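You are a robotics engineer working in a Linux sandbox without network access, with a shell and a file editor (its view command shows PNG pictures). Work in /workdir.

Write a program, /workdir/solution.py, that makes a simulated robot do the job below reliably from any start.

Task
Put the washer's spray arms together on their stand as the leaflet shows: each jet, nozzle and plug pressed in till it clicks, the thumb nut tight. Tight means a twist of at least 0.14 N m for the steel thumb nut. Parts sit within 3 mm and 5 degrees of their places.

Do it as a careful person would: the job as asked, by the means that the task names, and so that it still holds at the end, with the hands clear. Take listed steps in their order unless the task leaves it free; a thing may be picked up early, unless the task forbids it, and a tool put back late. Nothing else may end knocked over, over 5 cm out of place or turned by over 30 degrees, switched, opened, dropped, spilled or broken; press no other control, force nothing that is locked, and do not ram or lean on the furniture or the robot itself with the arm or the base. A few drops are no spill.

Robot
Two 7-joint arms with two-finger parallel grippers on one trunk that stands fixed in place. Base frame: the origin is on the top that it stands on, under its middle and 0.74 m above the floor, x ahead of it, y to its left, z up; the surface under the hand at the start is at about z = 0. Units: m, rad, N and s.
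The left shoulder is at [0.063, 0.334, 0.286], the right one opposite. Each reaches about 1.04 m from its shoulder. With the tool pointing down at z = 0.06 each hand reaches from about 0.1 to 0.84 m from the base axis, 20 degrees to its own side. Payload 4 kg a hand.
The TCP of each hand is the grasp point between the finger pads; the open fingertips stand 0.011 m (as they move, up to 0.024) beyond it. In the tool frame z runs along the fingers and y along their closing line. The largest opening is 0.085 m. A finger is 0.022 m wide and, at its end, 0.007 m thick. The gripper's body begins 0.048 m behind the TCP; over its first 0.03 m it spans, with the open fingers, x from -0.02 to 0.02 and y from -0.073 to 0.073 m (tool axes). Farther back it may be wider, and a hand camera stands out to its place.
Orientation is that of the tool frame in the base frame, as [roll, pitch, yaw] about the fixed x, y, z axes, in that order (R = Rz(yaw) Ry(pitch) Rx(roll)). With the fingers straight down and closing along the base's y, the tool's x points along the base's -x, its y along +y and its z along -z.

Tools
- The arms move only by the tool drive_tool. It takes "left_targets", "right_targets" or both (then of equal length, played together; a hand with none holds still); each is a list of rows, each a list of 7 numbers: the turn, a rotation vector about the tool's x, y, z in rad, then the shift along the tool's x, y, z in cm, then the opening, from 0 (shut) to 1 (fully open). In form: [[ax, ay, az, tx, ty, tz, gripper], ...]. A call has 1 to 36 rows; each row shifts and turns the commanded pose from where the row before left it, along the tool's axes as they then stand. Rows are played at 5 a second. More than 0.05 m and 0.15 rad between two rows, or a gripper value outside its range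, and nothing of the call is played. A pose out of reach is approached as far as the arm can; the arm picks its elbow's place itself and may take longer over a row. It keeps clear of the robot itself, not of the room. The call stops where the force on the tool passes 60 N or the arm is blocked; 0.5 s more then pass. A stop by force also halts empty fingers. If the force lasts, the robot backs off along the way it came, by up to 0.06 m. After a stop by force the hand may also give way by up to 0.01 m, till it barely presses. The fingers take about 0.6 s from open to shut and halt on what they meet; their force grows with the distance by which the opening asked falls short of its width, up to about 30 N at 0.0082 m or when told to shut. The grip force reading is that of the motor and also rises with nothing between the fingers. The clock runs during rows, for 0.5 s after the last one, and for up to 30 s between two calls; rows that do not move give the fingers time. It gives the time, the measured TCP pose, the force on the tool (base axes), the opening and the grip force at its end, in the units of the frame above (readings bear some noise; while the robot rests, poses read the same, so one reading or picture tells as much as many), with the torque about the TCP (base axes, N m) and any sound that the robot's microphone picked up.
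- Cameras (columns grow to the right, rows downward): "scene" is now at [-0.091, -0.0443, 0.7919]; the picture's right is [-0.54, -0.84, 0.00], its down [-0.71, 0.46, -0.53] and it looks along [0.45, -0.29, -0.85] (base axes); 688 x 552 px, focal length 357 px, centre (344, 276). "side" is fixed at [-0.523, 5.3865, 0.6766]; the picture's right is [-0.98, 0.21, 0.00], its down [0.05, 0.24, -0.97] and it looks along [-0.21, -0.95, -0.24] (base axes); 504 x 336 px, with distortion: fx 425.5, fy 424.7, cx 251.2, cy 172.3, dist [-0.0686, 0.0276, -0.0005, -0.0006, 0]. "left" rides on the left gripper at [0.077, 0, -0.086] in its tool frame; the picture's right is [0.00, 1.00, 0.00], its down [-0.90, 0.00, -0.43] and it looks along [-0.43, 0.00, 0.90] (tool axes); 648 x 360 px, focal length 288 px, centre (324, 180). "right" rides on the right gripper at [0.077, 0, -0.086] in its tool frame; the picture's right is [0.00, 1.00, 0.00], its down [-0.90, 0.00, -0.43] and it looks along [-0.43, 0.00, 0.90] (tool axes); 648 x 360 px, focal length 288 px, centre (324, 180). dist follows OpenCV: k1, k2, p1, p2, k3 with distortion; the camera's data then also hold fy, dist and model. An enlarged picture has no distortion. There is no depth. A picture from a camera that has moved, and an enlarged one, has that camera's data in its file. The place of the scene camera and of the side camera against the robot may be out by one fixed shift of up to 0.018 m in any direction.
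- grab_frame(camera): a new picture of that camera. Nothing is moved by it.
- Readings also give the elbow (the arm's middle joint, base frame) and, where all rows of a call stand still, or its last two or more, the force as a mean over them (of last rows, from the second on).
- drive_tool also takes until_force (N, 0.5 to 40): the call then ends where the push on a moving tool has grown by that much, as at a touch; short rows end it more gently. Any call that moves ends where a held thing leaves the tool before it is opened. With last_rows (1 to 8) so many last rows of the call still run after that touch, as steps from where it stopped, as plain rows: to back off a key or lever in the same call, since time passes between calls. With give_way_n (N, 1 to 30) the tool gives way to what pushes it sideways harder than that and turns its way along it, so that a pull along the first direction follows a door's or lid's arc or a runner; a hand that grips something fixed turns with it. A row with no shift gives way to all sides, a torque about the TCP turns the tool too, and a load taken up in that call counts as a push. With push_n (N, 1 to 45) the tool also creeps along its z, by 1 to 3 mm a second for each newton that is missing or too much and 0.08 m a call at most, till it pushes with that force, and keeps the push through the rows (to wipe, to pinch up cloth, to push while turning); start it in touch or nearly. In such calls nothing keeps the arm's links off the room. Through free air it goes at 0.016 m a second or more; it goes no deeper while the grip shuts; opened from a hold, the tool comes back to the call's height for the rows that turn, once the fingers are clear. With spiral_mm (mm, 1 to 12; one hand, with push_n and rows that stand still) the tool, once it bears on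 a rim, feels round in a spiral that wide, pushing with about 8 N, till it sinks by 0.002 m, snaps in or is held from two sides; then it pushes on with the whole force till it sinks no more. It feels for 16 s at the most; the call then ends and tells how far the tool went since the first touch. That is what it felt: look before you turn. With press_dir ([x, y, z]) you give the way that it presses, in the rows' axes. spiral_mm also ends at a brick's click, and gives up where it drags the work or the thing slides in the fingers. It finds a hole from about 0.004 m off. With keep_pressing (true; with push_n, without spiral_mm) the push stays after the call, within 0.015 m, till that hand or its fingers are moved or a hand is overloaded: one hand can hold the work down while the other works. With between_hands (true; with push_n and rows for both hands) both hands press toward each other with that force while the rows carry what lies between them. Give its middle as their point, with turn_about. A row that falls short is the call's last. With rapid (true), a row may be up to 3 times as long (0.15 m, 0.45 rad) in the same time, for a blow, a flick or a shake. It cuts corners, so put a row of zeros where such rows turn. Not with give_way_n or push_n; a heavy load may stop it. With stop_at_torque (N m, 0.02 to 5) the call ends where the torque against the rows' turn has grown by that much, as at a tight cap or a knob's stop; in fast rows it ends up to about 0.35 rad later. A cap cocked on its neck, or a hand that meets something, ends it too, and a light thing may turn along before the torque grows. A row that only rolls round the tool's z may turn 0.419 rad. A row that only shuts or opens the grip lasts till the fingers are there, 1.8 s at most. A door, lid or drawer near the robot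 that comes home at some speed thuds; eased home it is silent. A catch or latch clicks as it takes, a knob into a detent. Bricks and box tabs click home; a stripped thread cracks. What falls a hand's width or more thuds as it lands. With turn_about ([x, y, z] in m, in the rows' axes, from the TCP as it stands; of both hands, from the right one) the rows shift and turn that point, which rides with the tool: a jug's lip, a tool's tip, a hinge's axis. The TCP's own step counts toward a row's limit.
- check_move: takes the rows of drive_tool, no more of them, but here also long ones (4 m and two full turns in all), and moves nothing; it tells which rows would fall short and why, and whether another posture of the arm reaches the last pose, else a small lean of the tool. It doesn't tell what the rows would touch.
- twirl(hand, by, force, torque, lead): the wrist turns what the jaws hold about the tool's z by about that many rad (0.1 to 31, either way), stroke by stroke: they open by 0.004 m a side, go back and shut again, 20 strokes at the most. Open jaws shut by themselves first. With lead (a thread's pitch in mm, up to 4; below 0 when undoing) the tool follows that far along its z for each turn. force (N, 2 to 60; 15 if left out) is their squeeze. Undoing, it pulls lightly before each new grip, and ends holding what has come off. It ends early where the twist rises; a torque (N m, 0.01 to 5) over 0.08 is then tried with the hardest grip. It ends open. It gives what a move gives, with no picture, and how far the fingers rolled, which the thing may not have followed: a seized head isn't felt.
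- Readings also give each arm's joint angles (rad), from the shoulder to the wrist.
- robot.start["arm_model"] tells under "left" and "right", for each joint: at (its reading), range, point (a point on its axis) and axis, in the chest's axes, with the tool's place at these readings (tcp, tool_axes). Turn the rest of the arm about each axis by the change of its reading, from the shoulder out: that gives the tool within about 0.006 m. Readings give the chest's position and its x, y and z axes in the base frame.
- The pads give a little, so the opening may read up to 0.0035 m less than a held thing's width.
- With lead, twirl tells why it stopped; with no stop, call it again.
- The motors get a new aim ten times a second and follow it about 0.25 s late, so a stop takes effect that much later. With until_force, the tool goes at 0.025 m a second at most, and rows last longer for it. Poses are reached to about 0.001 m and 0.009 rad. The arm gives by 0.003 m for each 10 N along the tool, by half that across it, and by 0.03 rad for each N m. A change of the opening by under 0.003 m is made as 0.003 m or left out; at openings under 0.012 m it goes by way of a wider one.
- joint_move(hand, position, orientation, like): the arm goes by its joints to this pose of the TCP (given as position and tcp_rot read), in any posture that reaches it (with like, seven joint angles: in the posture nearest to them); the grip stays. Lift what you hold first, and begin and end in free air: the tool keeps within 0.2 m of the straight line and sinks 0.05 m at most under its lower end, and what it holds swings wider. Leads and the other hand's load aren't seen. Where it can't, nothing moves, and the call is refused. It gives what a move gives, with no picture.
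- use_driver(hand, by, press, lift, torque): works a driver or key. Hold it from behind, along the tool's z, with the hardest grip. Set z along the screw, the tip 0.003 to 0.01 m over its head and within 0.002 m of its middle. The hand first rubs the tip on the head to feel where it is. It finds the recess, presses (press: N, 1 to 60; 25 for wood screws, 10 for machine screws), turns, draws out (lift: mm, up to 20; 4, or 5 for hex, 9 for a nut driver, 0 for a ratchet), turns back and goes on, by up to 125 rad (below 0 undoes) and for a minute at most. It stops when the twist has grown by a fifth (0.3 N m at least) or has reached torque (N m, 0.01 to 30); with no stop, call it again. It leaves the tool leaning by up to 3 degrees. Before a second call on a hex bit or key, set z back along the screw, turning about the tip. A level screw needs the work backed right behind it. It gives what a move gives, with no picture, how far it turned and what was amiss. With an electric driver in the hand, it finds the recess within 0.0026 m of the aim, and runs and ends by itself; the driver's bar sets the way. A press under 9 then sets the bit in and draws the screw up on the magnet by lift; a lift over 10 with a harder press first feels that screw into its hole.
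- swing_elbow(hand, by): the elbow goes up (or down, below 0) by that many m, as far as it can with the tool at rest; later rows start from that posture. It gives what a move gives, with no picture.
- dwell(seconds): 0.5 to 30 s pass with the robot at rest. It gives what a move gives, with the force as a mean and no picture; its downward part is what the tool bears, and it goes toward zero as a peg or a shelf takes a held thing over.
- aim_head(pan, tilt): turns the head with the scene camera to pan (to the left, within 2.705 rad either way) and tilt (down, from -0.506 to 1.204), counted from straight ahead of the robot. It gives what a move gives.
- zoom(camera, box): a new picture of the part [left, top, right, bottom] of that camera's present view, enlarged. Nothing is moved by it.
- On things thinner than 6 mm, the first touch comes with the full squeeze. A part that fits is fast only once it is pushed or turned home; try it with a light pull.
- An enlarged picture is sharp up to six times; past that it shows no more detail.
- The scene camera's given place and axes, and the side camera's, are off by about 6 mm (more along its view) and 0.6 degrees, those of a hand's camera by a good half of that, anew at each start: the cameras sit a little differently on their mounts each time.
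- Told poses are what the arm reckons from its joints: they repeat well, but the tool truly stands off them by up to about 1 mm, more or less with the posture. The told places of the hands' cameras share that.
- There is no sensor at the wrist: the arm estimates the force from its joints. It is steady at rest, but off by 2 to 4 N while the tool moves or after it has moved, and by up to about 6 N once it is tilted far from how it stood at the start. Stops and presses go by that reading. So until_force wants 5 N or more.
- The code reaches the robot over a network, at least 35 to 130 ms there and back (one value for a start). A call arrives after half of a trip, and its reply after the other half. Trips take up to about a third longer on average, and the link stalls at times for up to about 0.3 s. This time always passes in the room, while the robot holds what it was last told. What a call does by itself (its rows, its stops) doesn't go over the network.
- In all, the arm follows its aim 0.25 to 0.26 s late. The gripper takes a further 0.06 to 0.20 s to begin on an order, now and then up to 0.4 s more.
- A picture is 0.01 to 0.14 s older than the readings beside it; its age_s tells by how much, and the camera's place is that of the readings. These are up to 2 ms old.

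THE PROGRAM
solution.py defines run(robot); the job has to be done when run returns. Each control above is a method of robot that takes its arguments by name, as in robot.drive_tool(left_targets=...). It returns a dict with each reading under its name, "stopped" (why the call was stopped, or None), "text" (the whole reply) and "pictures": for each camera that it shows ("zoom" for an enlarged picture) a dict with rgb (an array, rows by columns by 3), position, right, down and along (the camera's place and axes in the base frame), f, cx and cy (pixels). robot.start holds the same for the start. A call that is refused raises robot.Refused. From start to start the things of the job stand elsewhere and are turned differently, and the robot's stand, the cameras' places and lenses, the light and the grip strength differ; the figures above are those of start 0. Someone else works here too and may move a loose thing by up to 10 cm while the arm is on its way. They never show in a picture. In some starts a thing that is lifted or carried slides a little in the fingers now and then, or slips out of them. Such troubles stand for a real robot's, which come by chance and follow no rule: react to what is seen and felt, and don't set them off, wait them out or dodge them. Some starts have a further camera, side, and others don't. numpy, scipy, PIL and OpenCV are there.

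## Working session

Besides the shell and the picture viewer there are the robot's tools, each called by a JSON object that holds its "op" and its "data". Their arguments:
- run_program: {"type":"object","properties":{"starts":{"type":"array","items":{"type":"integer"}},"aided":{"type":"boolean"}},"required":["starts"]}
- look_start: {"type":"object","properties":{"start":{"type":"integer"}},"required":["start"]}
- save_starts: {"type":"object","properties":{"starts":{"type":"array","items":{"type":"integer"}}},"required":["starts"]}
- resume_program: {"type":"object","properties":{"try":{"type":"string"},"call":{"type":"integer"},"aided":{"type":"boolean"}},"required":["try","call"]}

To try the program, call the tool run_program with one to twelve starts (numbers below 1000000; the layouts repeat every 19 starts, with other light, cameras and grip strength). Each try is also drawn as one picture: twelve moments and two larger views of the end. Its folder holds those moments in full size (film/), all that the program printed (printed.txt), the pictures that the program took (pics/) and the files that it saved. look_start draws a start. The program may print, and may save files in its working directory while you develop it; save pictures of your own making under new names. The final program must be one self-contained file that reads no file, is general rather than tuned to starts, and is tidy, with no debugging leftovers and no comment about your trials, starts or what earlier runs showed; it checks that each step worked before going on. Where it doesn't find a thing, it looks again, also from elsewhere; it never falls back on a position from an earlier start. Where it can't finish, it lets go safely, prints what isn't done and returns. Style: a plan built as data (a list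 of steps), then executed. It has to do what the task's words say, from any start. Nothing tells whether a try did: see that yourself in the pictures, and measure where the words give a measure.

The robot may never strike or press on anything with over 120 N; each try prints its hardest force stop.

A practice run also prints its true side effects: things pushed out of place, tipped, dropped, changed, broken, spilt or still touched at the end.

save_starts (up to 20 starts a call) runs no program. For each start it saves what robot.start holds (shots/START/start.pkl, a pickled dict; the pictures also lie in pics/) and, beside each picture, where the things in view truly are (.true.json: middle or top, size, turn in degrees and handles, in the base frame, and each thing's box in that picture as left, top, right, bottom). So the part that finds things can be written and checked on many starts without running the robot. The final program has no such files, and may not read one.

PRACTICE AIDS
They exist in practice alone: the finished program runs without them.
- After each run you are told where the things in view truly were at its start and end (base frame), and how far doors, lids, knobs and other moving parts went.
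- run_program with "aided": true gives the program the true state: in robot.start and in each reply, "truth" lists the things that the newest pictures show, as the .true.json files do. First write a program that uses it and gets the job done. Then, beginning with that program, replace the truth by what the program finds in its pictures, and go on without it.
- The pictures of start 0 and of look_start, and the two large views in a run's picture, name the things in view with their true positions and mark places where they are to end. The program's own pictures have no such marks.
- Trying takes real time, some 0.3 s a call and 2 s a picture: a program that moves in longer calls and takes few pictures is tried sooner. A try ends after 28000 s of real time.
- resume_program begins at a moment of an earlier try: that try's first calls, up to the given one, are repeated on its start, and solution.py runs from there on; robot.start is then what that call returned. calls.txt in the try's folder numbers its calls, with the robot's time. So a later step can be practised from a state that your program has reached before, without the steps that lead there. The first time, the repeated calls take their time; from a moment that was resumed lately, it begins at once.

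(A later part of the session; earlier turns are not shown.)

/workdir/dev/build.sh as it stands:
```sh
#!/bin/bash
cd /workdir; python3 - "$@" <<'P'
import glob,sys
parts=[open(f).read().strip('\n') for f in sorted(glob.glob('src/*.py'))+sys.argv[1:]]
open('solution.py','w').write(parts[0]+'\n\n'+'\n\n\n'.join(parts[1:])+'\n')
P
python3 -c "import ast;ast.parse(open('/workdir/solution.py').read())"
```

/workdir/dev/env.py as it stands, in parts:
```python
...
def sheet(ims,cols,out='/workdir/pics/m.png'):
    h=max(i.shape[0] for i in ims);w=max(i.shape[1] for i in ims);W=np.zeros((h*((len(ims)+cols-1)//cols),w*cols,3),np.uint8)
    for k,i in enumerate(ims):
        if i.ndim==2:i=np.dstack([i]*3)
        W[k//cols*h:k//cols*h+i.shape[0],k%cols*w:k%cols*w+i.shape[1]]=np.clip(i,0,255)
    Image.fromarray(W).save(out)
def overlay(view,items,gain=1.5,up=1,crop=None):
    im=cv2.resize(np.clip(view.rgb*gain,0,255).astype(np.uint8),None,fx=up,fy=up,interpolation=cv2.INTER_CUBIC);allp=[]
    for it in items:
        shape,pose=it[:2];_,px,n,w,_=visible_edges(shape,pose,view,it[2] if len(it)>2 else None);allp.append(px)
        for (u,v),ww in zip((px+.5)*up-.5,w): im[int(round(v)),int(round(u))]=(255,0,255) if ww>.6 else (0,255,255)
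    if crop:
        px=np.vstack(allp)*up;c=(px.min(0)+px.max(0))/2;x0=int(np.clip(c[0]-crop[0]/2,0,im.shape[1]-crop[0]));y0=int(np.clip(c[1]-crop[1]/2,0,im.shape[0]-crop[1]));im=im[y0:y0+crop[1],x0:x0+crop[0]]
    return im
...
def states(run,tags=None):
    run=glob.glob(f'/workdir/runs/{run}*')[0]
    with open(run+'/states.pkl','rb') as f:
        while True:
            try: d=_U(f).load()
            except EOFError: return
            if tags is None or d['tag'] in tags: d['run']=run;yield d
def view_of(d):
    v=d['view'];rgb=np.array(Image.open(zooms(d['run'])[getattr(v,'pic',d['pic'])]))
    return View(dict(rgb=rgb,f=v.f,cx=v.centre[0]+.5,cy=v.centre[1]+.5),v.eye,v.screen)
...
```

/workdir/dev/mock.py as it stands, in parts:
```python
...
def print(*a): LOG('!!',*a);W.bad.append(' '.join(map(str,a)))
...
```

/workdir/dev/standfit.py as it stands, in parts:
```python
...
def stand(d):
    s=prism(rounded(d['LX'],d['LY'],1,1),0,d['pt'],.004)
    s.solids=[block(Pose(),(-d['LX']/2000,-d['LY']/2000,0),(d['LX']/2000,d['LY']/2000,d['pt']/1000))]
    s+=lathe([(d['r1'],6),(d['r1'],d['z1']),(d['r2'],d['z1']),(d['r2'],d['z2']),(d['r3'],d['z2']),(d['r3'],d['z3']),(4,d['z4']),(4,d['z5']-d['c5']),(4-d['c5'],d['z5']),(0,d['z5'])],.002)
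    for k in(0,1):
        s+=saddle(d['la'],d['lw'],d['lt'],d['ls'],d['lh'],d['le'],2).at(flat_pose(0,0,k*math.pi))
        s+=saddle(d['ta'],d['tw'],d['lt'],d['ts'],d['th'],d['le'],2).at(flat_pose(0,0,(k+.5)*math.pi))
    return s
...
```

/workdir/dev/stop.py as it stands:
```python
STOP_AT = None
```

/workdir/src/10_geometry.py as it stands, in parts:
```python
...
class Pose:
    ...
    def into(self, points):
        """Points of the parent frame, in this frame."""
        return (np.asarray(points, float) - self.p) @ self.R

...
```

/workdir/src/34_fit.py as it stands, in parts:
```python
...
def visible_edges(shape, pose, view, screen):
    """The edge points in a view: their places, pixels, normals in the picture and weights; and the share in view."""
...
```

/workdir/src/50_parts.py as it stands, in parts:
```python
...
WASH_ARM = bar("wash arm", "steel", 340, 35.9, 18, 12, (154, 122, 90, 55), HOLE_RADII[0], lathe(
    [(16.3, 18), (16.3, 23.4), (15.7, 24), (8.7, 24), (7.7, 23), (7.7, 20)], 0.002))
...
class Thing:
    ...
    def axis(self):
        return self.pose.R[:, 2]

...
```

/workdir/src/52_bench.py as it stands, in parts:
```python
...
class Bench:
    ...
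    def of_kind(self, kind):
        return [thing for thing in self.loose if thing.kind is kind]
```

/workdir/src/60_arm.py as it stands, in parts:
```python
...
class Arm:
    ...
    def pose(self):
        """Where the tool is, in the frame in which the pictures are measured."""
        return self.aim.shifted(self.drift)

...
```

{"op": "run_program", "data": {"starts": [20,1015,1025,1041,1049], "aided": true}}

```text
start 20: the program ran to its end; ended at 34 s after 11 calls; force stops 0; side effects: none; picture: runs/048_start20/film.png
truly, at the start (base frame, m): bearing ring middle [0.514, 0.225, 0.005], turned 58.0 degrees; wide wash arm middle [0.293, 0.109, 0.012], turned -3.0 degrees; spacer sleeve middle [0.539, -0.237, 0.011], turned 83.0 degrees; narrow rinse arm middle [0.462, -0.437, 0.008], turned 42.0 degrees; steel thumb nut middle [0.516, -0.295, 0.008], turned -108.0 degrees; red rinse nozzle middle [0.583, -0.608, 0.007], turned -20.0 degrees; blue wash jet middle [0.434, 0.002, 0.008], turned 77.0 degrees; blue wash jet middle [0.437, -0.166, 0.014], turned -134.0 degrees; orange wash jet middle [0.525, -0.046, 0.009], turned 154.0 degrees; black end plug middle [0.332, -0.135, 0.015], turned 13.0 degrees; black end plug middle [0.445, 0.043, 0.009], turned 153.0 degrees; leaflet middle [0.687, -0.182, 0.133], turned -90.0 degrees; nozzle board middle [0.289, -0.505, 0.007], turned -90.0 degrees
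truly, at the end (base frame, m): bearing ring middle [0.514, 0.225, 0.005], turned 58.0 degrees; wide wash arm middle [0.293, 0.109, 0.012], turned -3.0 degrees; spacer sleeve middle [0.539, -0.237, 0.011], turned 83.0 degrees; narrow rinse arm middle [0.462, -0.437, 0.008], turned 42.0 degrees; steel thumb nut middle [0.516, -0.295, 0.008], turned -108.0 degrees; red rinse nozzle middle [0.583, -0.608, 0.007], turned -20.0 degrees; blue wash jet middle [0.434, 0.002, 0.008], turned 77.0 degrees; blue wash jet middle [0.437, -0.166, 0.014], turned -134.0 degrees; orange wash jet middle [0.525, -0.046, 0.009], turned 154.0 degrees; black end plug middle [0.332, -0.135, 0.015], turned 13.0 degrees; black end plug middle [0.445, 0.043, 0.009], turned 153.0 degrees; leaflet middle [0.687, -0.182, 0.133], turned -90.0 degrees; scrap tray middle [0.274, 0.605, 0.013], turned -90.0 degrees

start 1015: the program ran to its end; ended at 18 s after 10 calls; force stops 0; side effects: none; picture: runs/048_start1015/film.png
truly, at the start (base frame, m): bearing ring middle [0.524, 0.063, 0.005], turned 32.0 degrees; wide wash arm middle [0.127, 0.101, 0.012], turned 96.0 degrees; spacer sleeve middle [0.405, -0.294, 0.011], turned 136.0 degrees; narrow rinse arm middle [0.286, -0.173, 0.008], turned 70.0 degrees; brass bush middle [0.301, -0.497, 0.004], turned -7.0 degrees; steel thumb nut middle [0.484, -0.288, 0.008], turned 12.0 degrees; red rinse nozzle middle [0.517, -0.235, 0.007], turned -78.0 degrees; red rinse nozzle middle [0.464, -0.346, 0.007], turned 36.0 degrees; red rinse nozzle middle [0.491, -0.161, 0.007], turned -99.0 degrees; red rinse nozzle middle [0.551, -0.154, 0.007], turned -60.0 degrees; blue wash jet middle [0.368, 0.218, 0.009], turned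 -2.0 degrees; blue wash jet middle [0.238, 0.48, 0.009], turned -53.0 degrees; blue wash jet middle [0.485, 0.187, 0.009], turned 41.0 degrees; blue wash jet middle [0.305, 0.259, 0.009], turned -20.0 degrees; orange wash jet middle [0.588, 0.405, 0.009], turned -122.0 degrees; black end plug middle [0.51, 0.326, 0.009], turned 128.0 degrees
truly, at the end (base frame, m): bearing ring middle [0.524, 0.063, 0.005], turned 32.0 degrees; wide wash arm middle [0.127, 0.101, 0.012], turned 96.0 degrees; spacer sleeve middle [0.405, -0.294, 0.011], turned 136.0 degrees; narrow rinse arm middle [0.286, -0.173, 0.008], turned 70.0 degrees; brass bush middle [0.301, -0.497, 0.004], turned -7.0 degrees; steel thumb nut middle [0.484, -0.288, 0.008], turned 12.0 degrees; red rinse nozzle middle [0.517, -0.235, 0.007], turned -78.0 degrees; red rinse nozzle middle [0.464, -0.346, 0.007], turned 36.0 degrees; red rinse nozzle middle [0.491, -0.161, 0.007], turned -99.0 degrees; red rinse nozzle middle [0.551, -0.154, 0.007], turned -60.0 degrees; blue wash jet middle [0.368, 0.218, 0.009], turned -2.0 degrees; blue wash jet middle [0.238, 0.48, 0.009], turned -53.0 degrees; blue wash jet middle [0.485, 0.187, 0.009], turned 41.0 degrees; blue wash jet middle [0.305, 0.259, 0.009], turned -20.0 degrees; orange wash jet middle [0.588, 0.405, 0.009], turned -122.0 degrees; black end plug middle [0.51, 0.326, 0.009], turned 128.0 degrees

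start 1025: the program ran to its end; ended at 16 s after 10 calls; force stops 0; side effects: none; picture: runs/048_start1025/film.png
truly, at the start (base frame, m): bearing ring middle [0.422, 0.197, 0.005], turned -114.0 degrees; wide wash arm middle [0.198, 0.197, 0.012], turned 8.0 degrees; narrow rinse arm middle [0.224, -0.234, 0.008], turned -87.0 degrees; brass bush middle [0.542, -0.06, 0.004], turned -174.0 degrees; red rinse nozzle middle [0.645, -0.427, 0.007], turned -145.0 degrees; red rinse nozzle middle [0.278, -0.285, 0.007], turned 84.0 degrees; red rinse nozzle middle [0.526, -0.218, 0.007], turned -139.0 degrees; red rinse nozzle middle [0.427, -0.535, 0.007], turned -23.0 degrees; blue wash jet middle [0.362, -0.096, 0.015], turned 95.0 degrees; blue wash jet middle [0.487, 0.116, 0.009], turned 38.0 degrees; blue wash jet middle [0.337, 0.45, 0.009], turned -12.0 degrees; orange wash jet middle [0.549, 0.115, 0.009], turned -114.0 degrees; orange wash jet middle [0.479, 0.211, 0.009], turned 37.0 degrees; black end plug middle [0.458, 0.426, 0.009], turned -25.0 degrees; black end plug middle [0.518, 0.028, 0.009], turned -33.0 degrees; jet board middle [0.329, 0.32, 0.007], turned -90.0 degrees
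truly, at the end (base frame, m): bearing ring middle [0.422, 0.197, 0.005], turned -114.0 degrees; wide wash arm middle [0.198, 0.197, 0.012], turned 8.0 degrees; narrow rinse arm middle [0.224, -0.234, 0.008], turned -87.0 degrees; brass bush middle [0.542, -0.06, 0.004], turned -174.0 degrees; red rinse nozzle middle [0.645, -0.427, 0.007], turned -145.0 degrees; red rinse nozzle middle [0.278, -0.285, 0.007], turned 84.0 degrees; red rinse nozzle middle [0.526, -0.218, 0.007], turned -139.0 degrees; red rinse nozzle middle [0.427, -0.535, 0.007], turned -23.0 degrees; blue wash jet middle [0.362, -0.096, 0.015], turned 95.0 degrees; blue wash jet middle [0.487, 0.116, 0.009], turned 38.0 degrees; blue wash jet middle [0.337, 0.45, 0.009], turned -12.0 degrees; orange wash jet middle [0.549, 0.115, 0.009], turned -114.0 degrees; orange wash jet middle [0.479, 0.211, 0.009], turned 37.0 degrees; black end plug middle [0.458, 0.426, 0.009], turned -25.0 degrees; black end plug middle [0.518, 0.028, 0.009], turned -33.0 degrees; leaflet middle [0.678, -0.05, 0.133], turned -90.0 degrees

start 1041: the program ran to its end; ended at 19 s after 10 calls; force stops 0; side effects: none; picture: runs/048_start1041/film.png
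truly, at the start (base frame, m): bearing ring middle [0.598, 0.272, 0.005], turned -51.0 degrees; wide wash arm middle [0.277, 0.205, 0.012], turned 5.0 degrees; spacer sleeve middle [0.544, -0.303, 0.011], turned 86.0 degrees; narrow rinse arm middle [0.361, -0.3, 0.008], turned -93.0 degrees; steel thumb nut middle [0.248, -0.505, 0.008], turned -79.0 degrees; red rinse nozzle middle [0.408, -0.459, 0.007], turned -78.0 degrees; red rinse nozzle middle [0.242, -0.211, 0.007], turned -25.0 degrees; red rinse nozzle middle [0.54, -0.18, 0.007], turned -156.0 degrees; blue wash jet middle [0.501, 0.28, 0.009], turned -165.0 degrees; blue wash jet middle [0.424, 0.037, 0.015], turned 23.0 degrees; blue wash jet middle [0.339, -0.004, 0.015], turned 8.0 degrees; blue wash jet middle [0.527, -0.022, 0.009], turned 175.0 degrees; orange wash jet middle [0.487, 0.211, 0.009], turned -34.0 degrees; black end plug middle [0.507, 0.097, 0.009], turned -74.0 degrees; black end plug middle [0.563, 0.217, 0.009], turned -1.0 degrees
truly, at the end (base frame, m): bearing ring middle [0.598, 0.272, 0.005], turned -51.0 degrees; wide wash arm middle [0.277, 0.205, 0.012], turned 5.0 degrees; spacer sleeve middle [0.544, -0.303, 0.011], turned 86.0 degrees; narrow rinse arm middle [0.361, -0.3, 0.008], turned -93.0 degrees; steel thumb nut middle [0.248, -0.505, 0.008], turned -79.0 degrees; red rinse nozzle middle [0.408, -0.459, 0.007], turned -78.0 degrees; red rinse nozzle middle [0.242, -0.211, 0.007], turned -25.0 degrees; red rinse nozzle middle [0.54, -0.18, 0.007], turned -156.0 degrees; blue wash jet middle [0.501, 0.28, 0.009], turned -165.0 degrees; blue wash jet middle [0.424, 0.037, 0.015], turned 23.0 degrees; blue wash jet middle [0.339, -0.004, 0.015], turned 8.0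 degrees; blue wash jet middle [0.527, -0.022, 0.009], turned 175.0 degrees; orange wash jet middle [0.487, 0.211, 0.009], turned -34.0 degrees; black end plug middle [0.507, 0.097, 0.009], turned -74.0 degrees; black end plug middle [0.563, 0.217, 0.009], turned -1.0 degrees; leaflet middle [0.673, -0.032, 0.133], turned -91.0 degrees

start 1049: the program ran to its end; ended at 15 s after 10 calls; force stops 0; side effects: none; picture: runs/048_start1049/film.png
truly, at the start (base frame, m): bearing ring middle [0.566, 0.299, 0.005], turned -34.0 degrees; wide wash arm middle [0.17, 0.15, 0.012], turned 173.0 degrees; spacer sleeve middle [0.323, -0.238, 0.011], turned -90.0 degrees; narrow rinse arm middle [0.286, -0.294, 0.008], turned -94.0 degrees; brass bush middle [0.409, -0.36, 0.004], turned 130.0 degrees; blue wash jet middle [0.424, 0.246, 0.009], turned -11.0 degrees; orange wash jet middle [0.318, -0.02, 0.015], turned -21.0 degrees; orange wash jet middle [0.355, 0.331, 0.009], turned 11.0 degrees; black end plug middle [0.356, 0.409, 0.009], turned -57.0 degrees; leaflet middle [0.543, -0.002, 0.133], turned -97.0 degrees; jet board middle [0.229, 0.32, 0.007], turned -90.0 degrees
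truly, at the end (base frame, m): bearing ring middle [0.566, 0.299, 0.005], turned -34.0 degrees; wide wash arm middle [0.17, 0.15, 0.012], turned 173.0 degrees; spacer sleeve middle [0.323, -0.238, 0.011], turned -90.0 degrees; narrow rinse arm middle [0.286, -0.294, 0.008], turned -94.0 degrees; brass bush middle [0.409, -0.36, 0.004], turned 130.0 degrees; steel thumb nut middle [0.292, -0.441, 0.008], turned -17.0 degrees; red rinse nozzle middle [0.11, -0.412, 0.007], turned -104.0 degrees; red rinse nozzle middle [0.109, -0.216, 0.007], turned 45.0 degrees; red rinse nozzle middle [0.241, -0.229, 0.007], turned -128.0 degrees; red rinse nozzle middle [0.198, -0.486, 0.007], turned -18.0 degrees; blue wash jet middle [0.138, -0.019, 0.009], turned -3.0 degrees; blue wash jet middle [0.225, -0.062, 0.015], turned 2.0 degrees; blue wash jet middle [0.424, 0.246, 0.009], turned -11.0 degrees; blue wash jet middle [0.124, 0.221, 0.009], turned -39.0 degrees; orange wash jet middle [0.318, -0.02, 0.015], turned -21.0 degrees; orange wash jet middle [0.355, 0.331, 0.009], turned 11.0 degrees
```

```bash
cd /workdir && for s in 20 1015 1025 1041 1049; do grep -v "travel\|mount" runs/048_start$s/log.txt | cut -c1-170 | head -5; done; dev/build.sh dev/hooks.py dev/stop.py dev/drop.py
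```

```text
#0 0s STEP find the stand  real 0 cpu 1
#1 3s >> drive_tool {} ['left hand out of reach, approached as far as the arm can: row 7 (row 7: joint 6, 7 at its end (1 is at the shoulder); short by 0.004 m and 0.07 r
#2 3s bench (array([ 372.2, -149.2,    0. ]), array([217.2, -31.4,   0. ])) [490.6  19.6 439.1]
#11 33s STEP find the parts  real 22 cpu 4
#11 33s END real 22 cpu 4
#0 0s STEP find the stand  real 0 cpu 1
#2 5s bench (array([373.6,   4.1,   0. ]), array([214.7,  10.7,   0. ])) [395.2 109.5 549.7]
#10 17s STEP find the parts  real 16 cpu 3
#10 17s END real 16 cpu 3
#0 0s STEP find the stand  real 0 cpu 1
#2 5s bench (array([373. , -50.7,   0. ]), array([208.2,   1.3,   0. ])) [366.5 316.2 550.9]
#10 15s STEP find the parts  real 13 cpu 4
#10 15s END real 13 cpu 4
#0 0s STEP find the stand  real 0 cpu 1
#1 3s >> drive_tool {} ['left hand out of reach, approached as far as the arm can: row 11 (row 11: joint 6, 7 at its end (1 is at the shoulder); short by 0.002 m and 0.07
#2 3s bench (array([373.4, -52.8,   0. ]), array([201.7,  18.8,   0. ])) [334.9 158.  512.3]
#10 18s STEP find the parts  real 14 cpu 3
#10 18s END real 14 cpu 3
#0 0s STEP find the stand  real 0 cpu 1
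#2 5s bench (array([266.9, -49.9,   0. ]), array([172.5,  60.9,   0. ])) [440.9 234.2 546.5]
#10 14s STEP find the parts  real 12 cpu 3
#10 14s END real 12 cpu 3
```

{"op": "run_program", "data": {"starts": [20,1015,1025,1041], "aided": true}}

```text
start 20: the program ran to its end; ended at 3256 s after 1681 calls; force stops 0; side effects: none; picture: runs/049_start20/film.png
truly, at the start (base frame, m): bearing ring middle [0.514, 0.225, 0.005], turned 58.0 degrees; wide wash arm middle [0.293, 0.109, 0.012], turned -3.0 degrees; spacer sleeve middle [0.539, -0.237, 0.011], turned 83.0 degrees; narrow rinse arm middle [0.462, -0.437, 0.008], turned 42.0 degrees; steel thumb nut middle [0.516, -0.295, 0.008], turned -108.0 degrees; red rinse nozzle middle [0.583, -0.608, 0.007], turned -20.0 degrees; blue wash jet middle [0.434, 0.002, 0.008], turned 77.0 degrees; blue wash jet middle [0.437, -0.166, 0.014], turned -134.0 degrees; orange wash jet middle [0.525, -0.046, 0.009], turned 154.0 degrees; black end plug middle [0.332, -0.135, 0.015], turned 13.0 degrees; black end plug middle [0.445, 0.043, 0.009], turned 153.0 degrees; leaflet middle [0.687, -0.182, 0.133], turned -90.0 degrees; nozzle board middle [0.289, -0.505, 0.007], turned -90.0 degrees
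truly, at the end (base frame, m): bearing ring middle [0.375, -0.15, 0.029], turned -2.0 degrees; wide wash arm middle [0.375, -0.15, 0.046], turned 90.0 degrees; spacer sleeve middle [0.374, -0.151, 0.069], turned 83.0 degrees; narrow rinse arm middle [0.373, -0.15, 0.088], turned 90.0 degrees; brass bush middle [0.374, -0.15, 0.1], turned -172.0 degrees; steel thumb nut middle [0.374, -0.15, 0.112], turned -101.0 degrees; red rinse nozzle middle [0.431, -0.15, 0.099], turned 133.0 degrees; red rinse nozzle middle [0.479, -0.15, 0.099], turned 152.0 degrees; red rinse nozzle middle [0.315, -0.149, 0.099], turned 79.0 degrees; blue wash jet middle [0.375, -0.06, 0.055], turned -20.0 degrees; blue wash jet middle [0.375, -0.095, 0.055], turned 25.0 degrees; blue wash jet middle [0.375, -0.205, 0.055], turned 13.0 degrees; blue wash jet middle [0.375, -0.24, 0.054], turned -42.0 degrees; orange wash jet middle [0.375, -0.272, 0.055], turned -149.0 degrees; orange wash jet middle [0.375, -0.028, 0.055], turned -116.0 degrees; black end plug middle [0.374, -0.304, 0.054], turned -141.0 degrees
#62 counts [1, 1, 1, 1, 1, 1, 2, 2, 4, 4] 2
#253 fit the blue jet: the blue jet does not go in
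#945 fit the black end plug: the black end plug does not show in its place
#948 fit the black end plug: the black end plug does not show in its place
#954 fit the black end plug: the black end plug does not show in its place
#1317 fit the red nozzle: the red nozzle does not show in its place
#1320 fit the red nozzle: the red nozzle does not show in its place
#1326 fit the red nozzle: the red nozzle does not show in its place
#1675 The spray arms are put together.

start 1015: the program ran to its end; ended at 1401 s after 372 calls; force stops 0; side effects: none; picture: runs/049_start1015/film.png
truly, at the start (base frame, m): bearing ring middle [0.524, 0.063, 0.005], turned 32.0 degrees; wide wash arm middle [0.127, 0.101, 0.012], turned 96.0 degrees; spacer sleeve middle [0.405, -0.294, 0.011], turned 136.0 degrees; narrow rinse arm middle [0.286, -0.173, 0.008], turned 70.0 degrees; brass bush middle [0.301, -0.497, 0.004], turned -7.0 degrees; steel thumb nut middle [0.484, -0.288, 0.008], turned 12.0 degrees; red rinse nozzle middle [0.517, -0.235, 0.007], turned -78.0 degrees; red rinse nozzle middle [0.464, -0.346, 0.007], turned 36.0 degrees; red rinse nozzle middle [0.491, -0.161, 0.007], turned -99.0 degrees; red rinse nozzle middle [0.551, -0.154, 0.007], turned -60.0 degrees; blue wash jet middle [0.368, 0.218, 0.009], turned -2.0 degrees; blue wash jet middle [0.238, 0.48, 0.009], turned -53.0 degrees; blue wash jet middle [0.485, 0.187, 0.009], turned 41.0 degrees; blue wash jet middle [0.305, 0.259, 0.009], turned -20.0 degrees; orange wash jet middle [0.588, 0.405, 0.009], turned -122.0 degrees; black end plug middle [0.51, 0.326, 0.009], turned 128.0 degrees
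truly, at the end (base frame, m): bearing ring middle [0.374, 0.0, 0.029], turned 32.0 degrees; wide wash arm middle [0.142, -0.002, 0.015], turned 93.0 degrees; spacer sleeve middle [0.405, -0.294, 0.011], turned 136.0 degrees; narrow rinse arm middle [0.286, -0.173, 0.008], turned 70.0 degrees; brass bush middle [0.301, -0.497, 0.004], turned -7.0 degrees; steel thumb nut middle [0.484, -0.288, 0.008], turned 12.0 degrees; red rinse nozzle middle [0.517, -0.235, 0.007], turned -78.0 degrees; red rinse nozzle middle [0.464, -0.346, 0.007], turned 36.0 degrees; red rinse nozzle middle [0.491, -0.161, 0.007], turned -99.0 degrees; red rinse nozzle middle [0.551, -0.154, 0.007], turned -60.0 degrees; blue wash jet middle [0.368, 0.218, 0.009], turned -2.0 degrees; blue wash jet middle [0.238, 0.48, 0.009], turned -53.0 degrees; blue wash jet middle [0.485, 0.187, 0.009], turned 41.0 degrees; blue wash jet middle [0.305, 0.259, 0.009], turned -20.0 degrees; orange wash jet middle [0.588, 0.405, 0.009], turned -122.0 degrees; orange wash jet middle [0.148, 0.361, 0.009], turned 27.0 degrees
#25 counts [1, 1, 1, 1, 1, 1, 2, 2, 4, 4] 2
#123 fit the wash arm: there is no way to take the wash arm
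#182 fit the wash arm: there is no way to take the wash arm
#245 fit the wash arm: there is no way to take the wash arm
#288 fit the wash arm: there is no way to take the wash arm
#330 fit the wash arm: there is no way to take the wash arm
#371 fit the wash arm: there is no way to take the wash arm
#372 Not done: fit the wash arm; fit the blue jet; fit the blue jet; fit the blue jet; fit the blue jet; fit the orange jet; fit the orange jet; fit the black end plug; fit the black end plug; fit the spacer sleeve; fit the rinse arm; fit the red nozzle; fit the red nozzle; fit the red nozzle; fit the red nozzle; fit the brass bush; fit the thumb nut

start 1025: the program ran to its end; ended at 3455 s after 1569 calls; force stops 0; side effects: none; picture: runs/049_start1025/film.png
truly, at the start (base frame, m): bearing ring middle [0.422, 0.197, 0.005], turned -114.0 degrees; wide wash arm middle [0.198, 0.197, 0.012], turned 8.0 degrees; narrow rinse arm middle [0.224, -0.234, 0.008], turned -87.0 degrees; brass bush middle [0.542, -0.06, 0.004], turned -174.0 degrees; red rinse nozzle middle [0.645, -0.427, 0.007], turned -145.0 degrees; red rinse nozzle middle [0.278, -0.285, 0.007], turned 84.0 degrees; red rinse nozzle middle [0.526, -0.218, 0.007], turned -139.0 degrees; red rinse nozzle middle [0.427, -0.535, 0.007], turned -23.0 degrees; blue wash jet middle [0.362, -0.096, 0.015], turned 95.0 degrees; blue wash jet middle [0.487, 0.116, 0.009], turned 38.0 degrees; blue wash jet middle [0.337, 0.45, 0.009], turned -12.0 degrees; orange wash jet middle [0.549, 0.115, 0.009], turned -114.0 degrees; orange wash jet middle [0.479, 0.211, 0.009], turned 37.0 degrees; black end plug middle [0.458, 0.426, 0.009], turned -25.0 degrees; black end plug middle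 [0.518, 0.028, 0.009], turned -33.0 degrees; jet board middle [0.329, 0.32, 0.007], turned -90.0 degrees
truly, at the end (base frame, m): bearing ring middle [0.374, -0.049, 0.029], turned -59.0 degrees; wide wash arm middle [0.374, -0.049, 0.046], turned 91.0 degrees; narrow rinse arm middle [0.375, -0.05, 0.088], turned -90.0 degrees; brass bush middle [0.439, -0.006, 0.02], turned -148.0 degrees; red rinse nozzle middle [0.481, -0.051, 0.1], turned -36.0 degrees; blue wash jet middle [0.373, 0.006, 0.055], turned -110.0 degrees; blue wash jet middle [0.375, -0.104, 0.055], turned 168.0 degrees; blue wash jet middle [0.373, 0.041, 0.055], turned -33.0 degrees; orange wash jet middle [0.375, -0.171, 0.055], turned -147.0 degrees; orange wash jet middle [0.372, 0.073, 0.055], turned 21.0 degrees; black end plug middle [0.373, 0.105, 0.054], turned 166.0 degrees; black end plug middle [0.233, 0.185, 0.009], turned -71.0 degrees; nozzle board middle [0.289, -0.405, 0.007], turned -90.0 degrees; scrap tray middle [0.274, 0.705, 0.013], turned -90.0 degrees
#26 counts [1, 1, 1, 1, 1, 1, 2, 2, 4, 4] 2
#761 fit the black end plug: there is no way to take the black end plug
#804 fit the black end plug: no black end plug is to be seen
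#860 fit the black end plug: no black end plug is to be seen
#887 fit the black end plug: there is no way to take the black end plug
#942 fit the black end plug: no black end plug is to be seen
#997 fit the black end plug: the fingers did not close on the black end plug
#1459 fit the brass bush: there is no way to take the brass bush
#1490 fit the brass bush: there is no way to take the brass bush
#1519 fit the brass bush: there is no way to take the brass bush
#1567 fit the brass bush: there is no way to take the brass bush

start 1041: the program ran to its end; ended at 2881 s after 1156 calls; force stops 0; side effects: arm plug on the floor; picture: runs/049_start1041/film.png
truly, at the start (base frame, m): bearing ring middle [0.598, 0.272, 0.005], turned -51.0 degrees; wide wash arm middle [0.277, 0.205, 0.012], turned 5.0 degrees; spacer sleeve middle [0.544, -0.303, 0.011], turned 86.0 degrees; narrow rinse arm middle [0.361, -0.3, 0.008], turned -93.0 degrees; steel thumb nut middle [0.248, -0.505, 0.008], turned -79.0 degrees; red rinse nozzle middle [0.408, -0.459, 0.007], turned -78.0 degrees; red rinse nozzle middle [0.242, -0.211, 0.007], turned -25.0 degrees; red rinse nozzle middle [0.54, -0.18, 0.007], turned -156.0 degrees; blue wash jet middle [0.501, 0.28, 0.009], turned -165.0 degrees; blue wash jet middle [0.424, 0.037, 0.015], turned 23.0 degrees; blue wash jet middle [0.339, -0.004, 0.015], turned 8.0 degrees; blue wash jet middle [0.527, -0.022, 0.009], turned 175.0 degrees; orange wash jet middle [0.487, 0.211, 0.009], turned -34.0 degrees; black end plug middle [0.507, 0.097, 0.009], turned -74.0 degrees; black end plug middle [0.563, 0.217, 0.009], turned -1.0 degrees
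truly, at the end (base frame, m): bearing ring middle [0.375, -0.05, 0.029], turned 67.0 degrees; wide wash arm middle [0.374, -0.05, 0.046], turned 90.0 degrees; spacer sleeve middle [0.544, -0.303, 0.011], turned 86.0 degrees; narrow rinse arm middle [0.361, -0.3, 0.008], turned -93.0 degrees; steel thumb nut middle [0.248, -0.505, 0.008], turned -79.0 degrees; red rinse nozzle middle [0.408, -0.459, 0.007], turned -78.0 degrees; red rinse nozzle middle [0.154, -0.131, 0.007], turned -56.0 degrees; red rinse nozzle middle [0.242, -0.211, 0.007], turned -25.0 degrees; red rinse nozzle middle [0.54, -0.18, 0.007], turned -156.0 degrees; blue wash jet middle [0.374, 0.04, 0.055], turned 169.0 degrees; blue wash jet middle [0.364, 0.001, 0.019], turned 180.0 degrees; blue wash jet middle [0.374, 0.005, 0.055], turned 88.0 degrees; blue wash jet middle [0.374, -0.105, 0.055], turned 4.0 degrees; orange wash jet middle [0.374, -0.172, 0.055], turned -29.0 degrees; black end plug middle [-0.228, 0.495, -0.728], turned -81.0 degrees; black end plug middle [0.373, 0.104, 0.054], turned -169.0 degrees
#25 counts [1, 1, 1, 1, 1, 1, 2, 2, 4, 4] 2
#480 fit the blue jet: no blue jet is to be seen
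#531 fit the blue jet: no blue jet is to be seen
#601 fit the blue jet: no blue jet is to be seen
#651 fit the blue jet: no blue jet is to be seen
#697 fit the blue jet: no blue jet is to be seen
#738 fit the blue jet: no blue jet is to be seen
#816 fit the blue jet: no blue jet is to be seen
#943 fit the black end plug: the black end plug does not show in its place
#946 fit the black end plug: the black end plug does not show in its place
#952 fit the black end plug: the black end plug does not show in its place
#1112 fit the black end plug: no black end plug is to be seen
#1156 fit the black end plug: no black end plug is to be seen
```

```bash
cd /workdir; for s in 20 1015 1025 1041; do echo == $s; grep "DROP\|searched\|END" runs/049_start$s/log.txt | awk '/DROP/{printf "\n%s %s %s %s", $1,$5,$6,substr($0,index($0,"["))} /searched/{ if(n[$1]++<1) printf " -> %s %s", $4, (c++<200 && $4=="FOUND")?substr($0,index($0,"[")):""} /END/{print "\n" $0}' | cut -c1-190; done
```

```text
== 20
 -> FOUND ['m0.87 [-81.8 258.8   9.3] el90']
#180 jet at [ -1.5 153.7  95.6] -> FOUND ['m0.88 [14.8 68.6 60.4] el-0'] -> FOUND ['m0.69 [164.3 299.9   6.8] el-89']
#332 jet at [-120.8  234.   111.3] -> FOUND ['m0.86 [-114.9  230.     8.2] el0'] -> FOUND ['m0.93 [-107.8  177.7    8.2] el-0']
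#381 jet at [-111.8  174.2   47.2] -> FOUND ['m0.64 [-170.5  223.7    9.9] el-75']
#420 jet at [-30.7  35.7 158.1] -> FOUND ['m0.59 [-169.5  224.3    7.3] el-90']
#508 jet at [143.9 244.2 107.5] -> FOUND ['m0.82 [116.9 187.6   8.1] el0']
#578 jet at [-169.3  224.1  183.2] -> FOUND ['m0.73 [-191.8  375.8    8.2] el0']
#762 jet at [-140.6  135.5  154.1] -> FOUND ['m0.76 [-311.8   40.8    8.1] el0'] -> FOUND ['m0.80 [-192.8   57.4    8.1] el-0']
#896 end plug [  8.7 143.9 191.6] -> MISSED 
#940 end plug [  1.7 153.4  71.2] -> FOUND ['m0.60 [355.2 213.    6.8] el-90'] -> FOUND ['m0.78 [  3.6 204.2   7. ] el-90']
#1112 end plug [-30.4 166.6  86.3] -> FOUND ['m0.77 [-176.6  183.5    8.5] el0']
#1129 end plug [-77.   99.4 110.3] -> FOUND ['m0.86 [-164.   160.4    8.6] el0']
#1313 nozzle at [-49.3   4.2 170.6] -> FOUND ['m0.77 [-112.3  -96.1    6.8] el-0']
#1435 nozzle at [  48.2 -206.4  176.2] -> FOUND ['m0.82 [-296.2 -277.5    6.7] el0']
#1527 nozzle at [-236.9 -308.9   53.6] -> FOUND ['m0.82 [-275.8 -395.7    6.7] el-0']
#1659 nut at [  0.7  -0.7 138. ]
#1675 3256s END real 3212 cpu 764
== 1015

#74 arm at [-98.7  12.3 127.8] -> FOUND ['m0.58 [-231.8   -3.4   18. ] el80'] -> MISSED  -> MISSED  -> MISSED  -> MISSED  -> MISSED  -> MISSED 
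#372 1401s END real 1579 cpu 565
== 1025

#67 ring at [ 50.9 154.8  88.2] -> FOUND ['m0.67 [ -6.5 157.4   4.8] el90']
#112 arm at [-148.1  223.8   61.5] -> FOUND ['m0.91 [-146.2  228.2    8.9] el90']
#207 jet at [ 88.5 181.   59.8] -> FOUND ['m0.86 [ 89.6 173.7   8.1] el-0']
#369 jet at [ 57.8 178.8 118.7] -> FOUND ['m0.78 [-142.9  286.5    7.3] el-90']
#389 jet at [-131.1  282.2   61.6] -> FOUND ['m0.89 [-156.5  321.     8.2] el-0'] -> FOUND ['m0.94 [-50.1 260.1   8.3] el0']
#640 end plug [ 65.7 140.8 144.5] -> MISSED 
#667 end plug [ 84.2 475.5  38.4] -> FOUND ['m0.59 [-119.9  313.3    8.6] el0'] -> MISSED  -> MISSED  -> MISSED  -> FOUND ['m0.53 [-120.3  313.1    8.5] el0'] -> MISSED  -> MISSED  -> FOUND 
#1014 end plug [-147.9  231.6   66.5] -> FOUND ['m0.74 [-137.5  235.9    8.6] el0']
#1217 nozzle at [ 129.4 -248.    37.7] -> FOUND ['m0.94 [ 138.  -239.2    6.8] el0']
#1386 bush at [100.7   2.9 158.3] -> FOUND ['m0.61 [64.  44.2 17.2] el1'] -> MISSED  -> FOUND ['m0.69 [64.3 43.2 16.7] el1'] -> FOUND ['m0.63 [63.5 49.4 15.4] el54'] -> FOUND ['m0.68 [64.2 4
#1567 3455s END real 4582 cpu 2146
== 1041

#47 jet at [-70.5 -28.1 142.9] -> FOUND ['m0.85 [-71.7 -35.4  14.2] el0'] -> FOUND ['m0.80 [-3.4 73.9 14.1] el0']
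#104 ring at [145.3 245.1 133.3] -> FOUND ['m0.77 [115.8 229.7  16.1] el-0'] -> FOUND ['m0.77 [115.9 229.6  16.4] el-0']
#155 ring at [ -0.3   1.  138.7]
#199 jet at [ 29.4  55.9 121.9] -> MISSED 
#272 jet at [145.3  83.2  86.7] -> FOUND ['m0.83 [144.8  91.7   8.2] el0']
#290 jet at [138.1 133.8  80.1] -> FOUND ['m0.88 [147.   53.8   8.1] el-0'] -> MISSED  -> MISSED  -> MISSED  -> MISSED  -> MISSED  -> MISSED  -> MISSED 
#938 end plug [ -0.8 155.8  72.5] -> FOUND ['m0.87 [111.8 147.5   8.6] el-0'] -> FOUND ['m0.76 [ 85.5 176.3   8.6] el-0'] -> FOUND ['m0.70 [ 84.3 209.6   6.9] el-90']
#1055 end plug [ 62.3 212.7 155.9] -> MISSED  -> MISSED  -> MISSED 
#1156 2881s END real 2938 cpu 918
```

```bash
cd /workdir && awk -F'[# ]' '$2>70 && $2<125' runs/049_start1015/log.txt | cut -c1-200 | head -20; cat > /tmp/t7.py <<'E'
exec(open('/workdir/dev/env.py').read())
def desc(b,t): return '%s m%.2f %s el %.0f'%(t.kind.name.split()[-1],t.merit,np.round(b.stand.into(t.middle)*1000),math.degrees(math.asin(t.axis[2])))
D=[d for d in states('049_start1015',('survey',)) if d['n']>74][:40]
ims=[]
for d,e in zip(D,D[1:]):
    T=e['bench'].of_kind(WASH_ARM);v=view_of(d)
    if T and len(visible_edges(WASH_ARM.shape,T[0].pose,v,None)[0])>100 and len(ims)<4: print(d['view'].pic,desc(d['bench'],T[0]),T[0].pose.R[2]);ims.append(overlay(v,[(WASH_ARM.shape,T[0].pose)],gain=1.1))
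sheet(ims,2)
print([ (t['name'],t['centre'],t['tilt']) for t in D[1]['truth'] if 'wash arm' in t['name']])
E
python3 /tmp/t7.py
```

```text
#73 170s >> drive_tool {} ['heard: thud']
#74 171s DROP wash arm at [-98.7  12.3 127.8]
#74 171s !! fit the wash arm: the left arm was stopped: the held thing left the tool
#75 172s !! the wash arm has slipped from the fingers
#75 172s  search wash arm 1 [0.3 0.  0.1]
#76 175s  travel left True [300.   72.9 256.6] yaw -90 lean 15 0.1s
#78 175s   survey pic 24 1.7s loose 16 boards 2 
#78 175s   survey pic 24 3.2s loose 17 boards 2 
#78 175s  searched FOUND ['m0.58 [-231.8   -3.4   18. ] el80']
#78 175s  berths 38 5.1s
#78 175s  search wash arm 2 None
#79 198s  travel left True [279.1  28.8 316.6] yaw -22 lean 15 0.1s
#81 198s   survey pic 26 4.1s loose 17 boards 2 
#81 198s   survey pic 26 4.0s loose 17 boards 2 
#82 209s  travel left True [321.2 395.8 316.6] yaw 68 lean 15 0.1s
#84 209s   survey pic 28 3.3s loose 17 boards 2 
#84 209s   survey pic 28 4.4s loose 17 boards 2 
#85 222s  travel left True [137.4 609.5 390. ] yaw 74 lean 0 0.1s
#86 227s  travel right True [ 320.2 -396.2  316.6] yaw -67 lean 15 0.1s
#88 227s   survey pic 30 4.2s loose 17 boards 2 
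24 arm m0.58 [-232.   -3.   18.] el 80 [0.039 0.163 0.986]
26 arm m0.58 [-232.   -3.   18.] el 80 [0.039 0.163 0.986]
31 arm m0.61 [-232.   -3.   18.] el 79 [0.033 0.188 0.982]
32 arm m0.62 [-234.   -3.    9.] el 90 [0.004 0.    1.   ]
[('wide wash arm', [0.142, -0.002, 0.015], 170)]
```

View /workdir/pics/m.png

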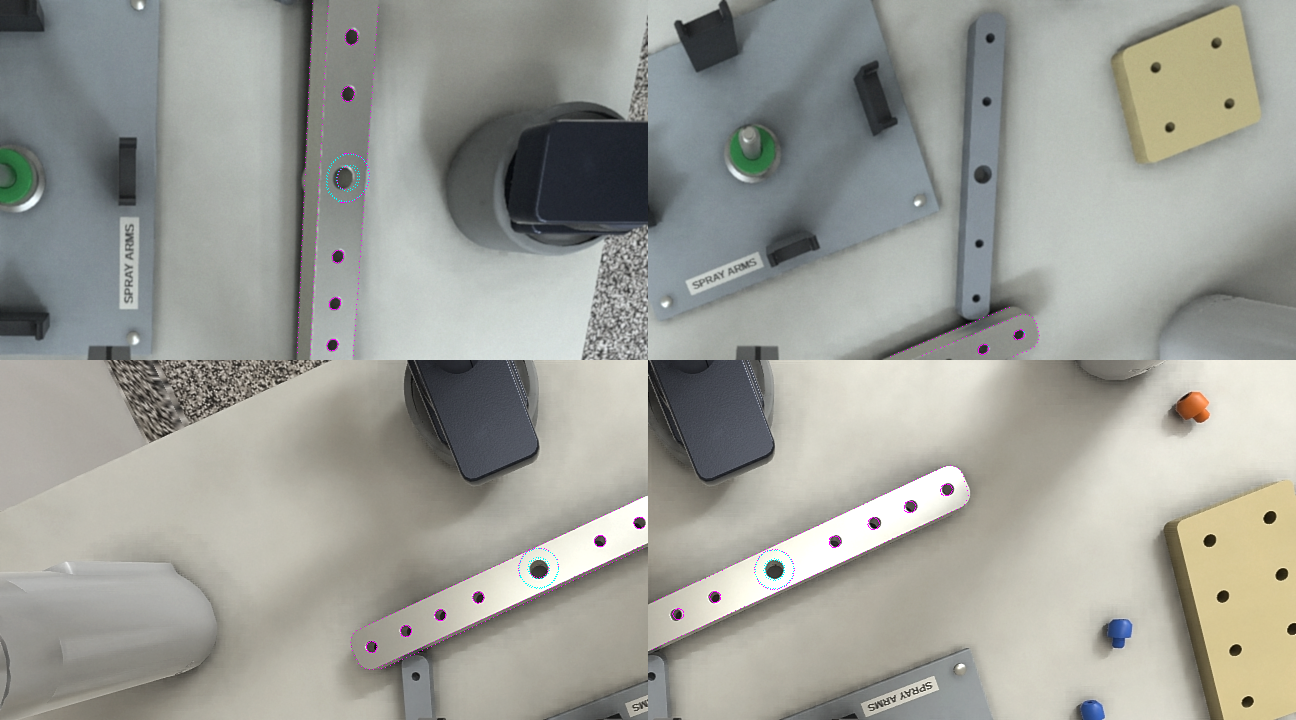

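```bash
cd /workdir && awk -F'[# ]' '$2>=640 && $2<770' runs/049_start1025/log.txt | grep -v "travel\|loose.* $" | cut -c1-180 | head -30; echo; awk -F'[# ]' '$2>=860 && $2<1015' runs/049_start1025/log.txt | grep -v "travel\|loose.* $" | cut -c1-180 | head -40
```

```text
#640 1048s DROP black end plug at [ 65.7 140.8 144.5]
#640 1048s !! fit the black end plug: the right arm was stopped: the held thing left the tool
#641 1049s !! the black end plug has slipped from the fingers
#641 1049s  search black end plug 2 [0.4 0.1 0.1]
#653 1098s  searched MISSED ['m0.62 [ 78.4 477.9   8.5] el0']
#659 1121s   survey pic 92 0.7s loose 9 boards 2 ['m0.88 [-1.6  1.3  0.3] true [ 1.7 -2.   0.2] tilt 90 yaw -25.0']
#663 1126s  feel short 0.3 F [-1.3  0.1  2.4] w 30.0
#665 1128s  gripped black end plug 0.90 cost 0.98 w 18.1
#665 1128s REFUSED joint_move it found no way there; nothing moved
#667 1130s DROP black end plug at [ 84.2 475.5  38.4]
#667 1130s !! fit the black end plug: the left arm was stopped: the held thing left the tool
#668 1131s !! the black end plug has slipped from the fingers
#668 1131s  search black end plug 1 [0.5 0.4 0. ]
#671 1145s  searched FOUND ['m0.59 [-119.9  313.3    8.6] el0']
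#675 1167s   survey pic 95 0.8s loose 10 boards 2 ['m0.85 [-1.4 -1.1  0.4] true [ 2.5 -1.4  0.2] tilt 90 yaw 61.0']
#679 1169s   survey pic 96 0.7s loose 10 boards 2 ['m0.86 [ 0.6 -0.1 -0. ] true [ 1.9 -1.3  0.2] tilt 90 yaw 61.0']
#683 1172s   survey pic 97 0.7s loose 10 boards 2 ['m0.86 [-0.5 -0.1  0. ] true [ 2.4 -1.2  0.2] tilt 90 yaw 61.0']
#687 1174s   survey pic 98 0.7s loose 10 boards 2 ['m0.87 [ 0.3  0.4 -0.1] true [ 2.1 -1.6  0.3] tilt 90 yaw 61.0']
#691 1177s   survey pic 99 0.7s loose 10 boards 2 ['m0.86 [-0.6 -0.2  0.1] true [ 2.6 -1.4  0.2] tilt 90 yaw 61.0']
#695 1180s   survey pic 100 0.7s loose 10 boards 2 ['m0.88 [0.7 0.  0.1] true [ 1.9 -1.5  0.1] tilt 90 yaw 61.0']
#699 1182s   survey pic 101 0.7s loose 10 boards 2 ['m0.89 [-0.4 -0.2 -0.1] true [ 2.3 -1.3  0.2] tilt 90 yaw 61.0']
#703 1184s   survey pic 102 0.7s loose 10 boards 2 ['m0.87 [ 0.4 -0.2 -0. ] true [ 1.9 -1.1  0.2] tilt 90 yaw 61.0']
#707 1189s  feel short 0.6 F [-2.2  2.   2.8] w 30.0
#709 1192s  gripped black end plug 1.02 cost 1.26 w 17.7
#709 1192s REFUSED joint_move it found no way there; nothing moved
#714 1203s   hold pic 103 sup 0.68 seen 0.91 size 0.0 moved [ 0.6 -0.1  0.4] [-1.1 -0.   0.7] true [-0.6 -1.4 -0.1] tilt 1 yaw 166.0
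#714 1203s   seat pic 103 sup 0.40 seen 0.14 size 0.4 shift [-1.4  1.8  0.3] yaw -1.14
#720 1208s  bear left 1.0:0 1.5:2 1.5:5
#721 1208s   hold pic 104 sup 0.66 seen 0.89 size 0.0 moved [-0. -0. -0.] [-0.1 -0.3  0. ] true [-0.4 -2.1  0.1] tilt 1 yaw 165.0
#721 1208s   seat pic 104 sup 0.56 seen 0.10 size 0.4 shift [-1.4  1.6  0.3] yaw -2.11

#860 1712s  searched MISSED []
#860 1712s !! fit the black end plug: no black end plug is to be seen
#860 1712s  search black end plug 1 None
#875 1758s  searched FOUND ['m0.53 [-120.3  313.1    8.5] el0']
#875 1758s  berths 300 7.1s
#881 1788s   survey pic 174 3.3s loose 8 boards 2 []
#881 1788s  search black end plug 1 [0.3 0.3 0. ]
#887 1818s  searched MISSED []
#887 1818s !! fit the black end plug: there is no way to take the black end plug
#887 1818s  search black end plug 1 None
#942 2045s  searched MISSED []
#942 2045s !! fit the black end plug: no black end plug is to be seen
#942 2045s  search black end plug 1 None
#984 2202s  searched FOUND ['m0.66 [-117.9  312.9    8.6] el0']
#984 2202s  berths 300 6.1s
#990 2229s   survey pic 231 2.6s loose 9 boards 2 ['m0.51 [ 0.1 -1.  -0.1] true [-1.  -0.4  0.4] tilt 90 yaw -28.0']
#994 2239s  feel short 0.5 F [-1.4 -1.3  1.1] w 30.0
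#997 2242s !! fit the black end plug: the fingers did not close on the black end plug
#997 2242s  berths 300 6.1s
#1001 2258s   survey pic 232 2.4s loose 9 boards 2 ['m0.51 [ 0.1 -0.6 -0.1] true [-0.4 -0.6  0.5] tilt 90 yaw -24.0']
#1005 2266s   survey pic 233 2.1s loose 9 boards 2 ['m0.52 [0.4 0.1 0.2] true [-0.8 -0.7  0.3] tilt 90 yaw -24.0']
#1009 2275s  feel short 1.1 F [-0.5 -1.   2. ] w 30.0
#1011 2277s  gripped black end plug 0.00 cost 2.12 w 17.7
#1014 2283s DROP black end plug at [-147.9  231.6   66.5]
#1014 2283s !! fit the black end plug: the right arm was stopped: the held thing left the tool
#1014 2283s STEP fit the spacer sleeve (0, 0, 58) real 2435 cpu 774
```

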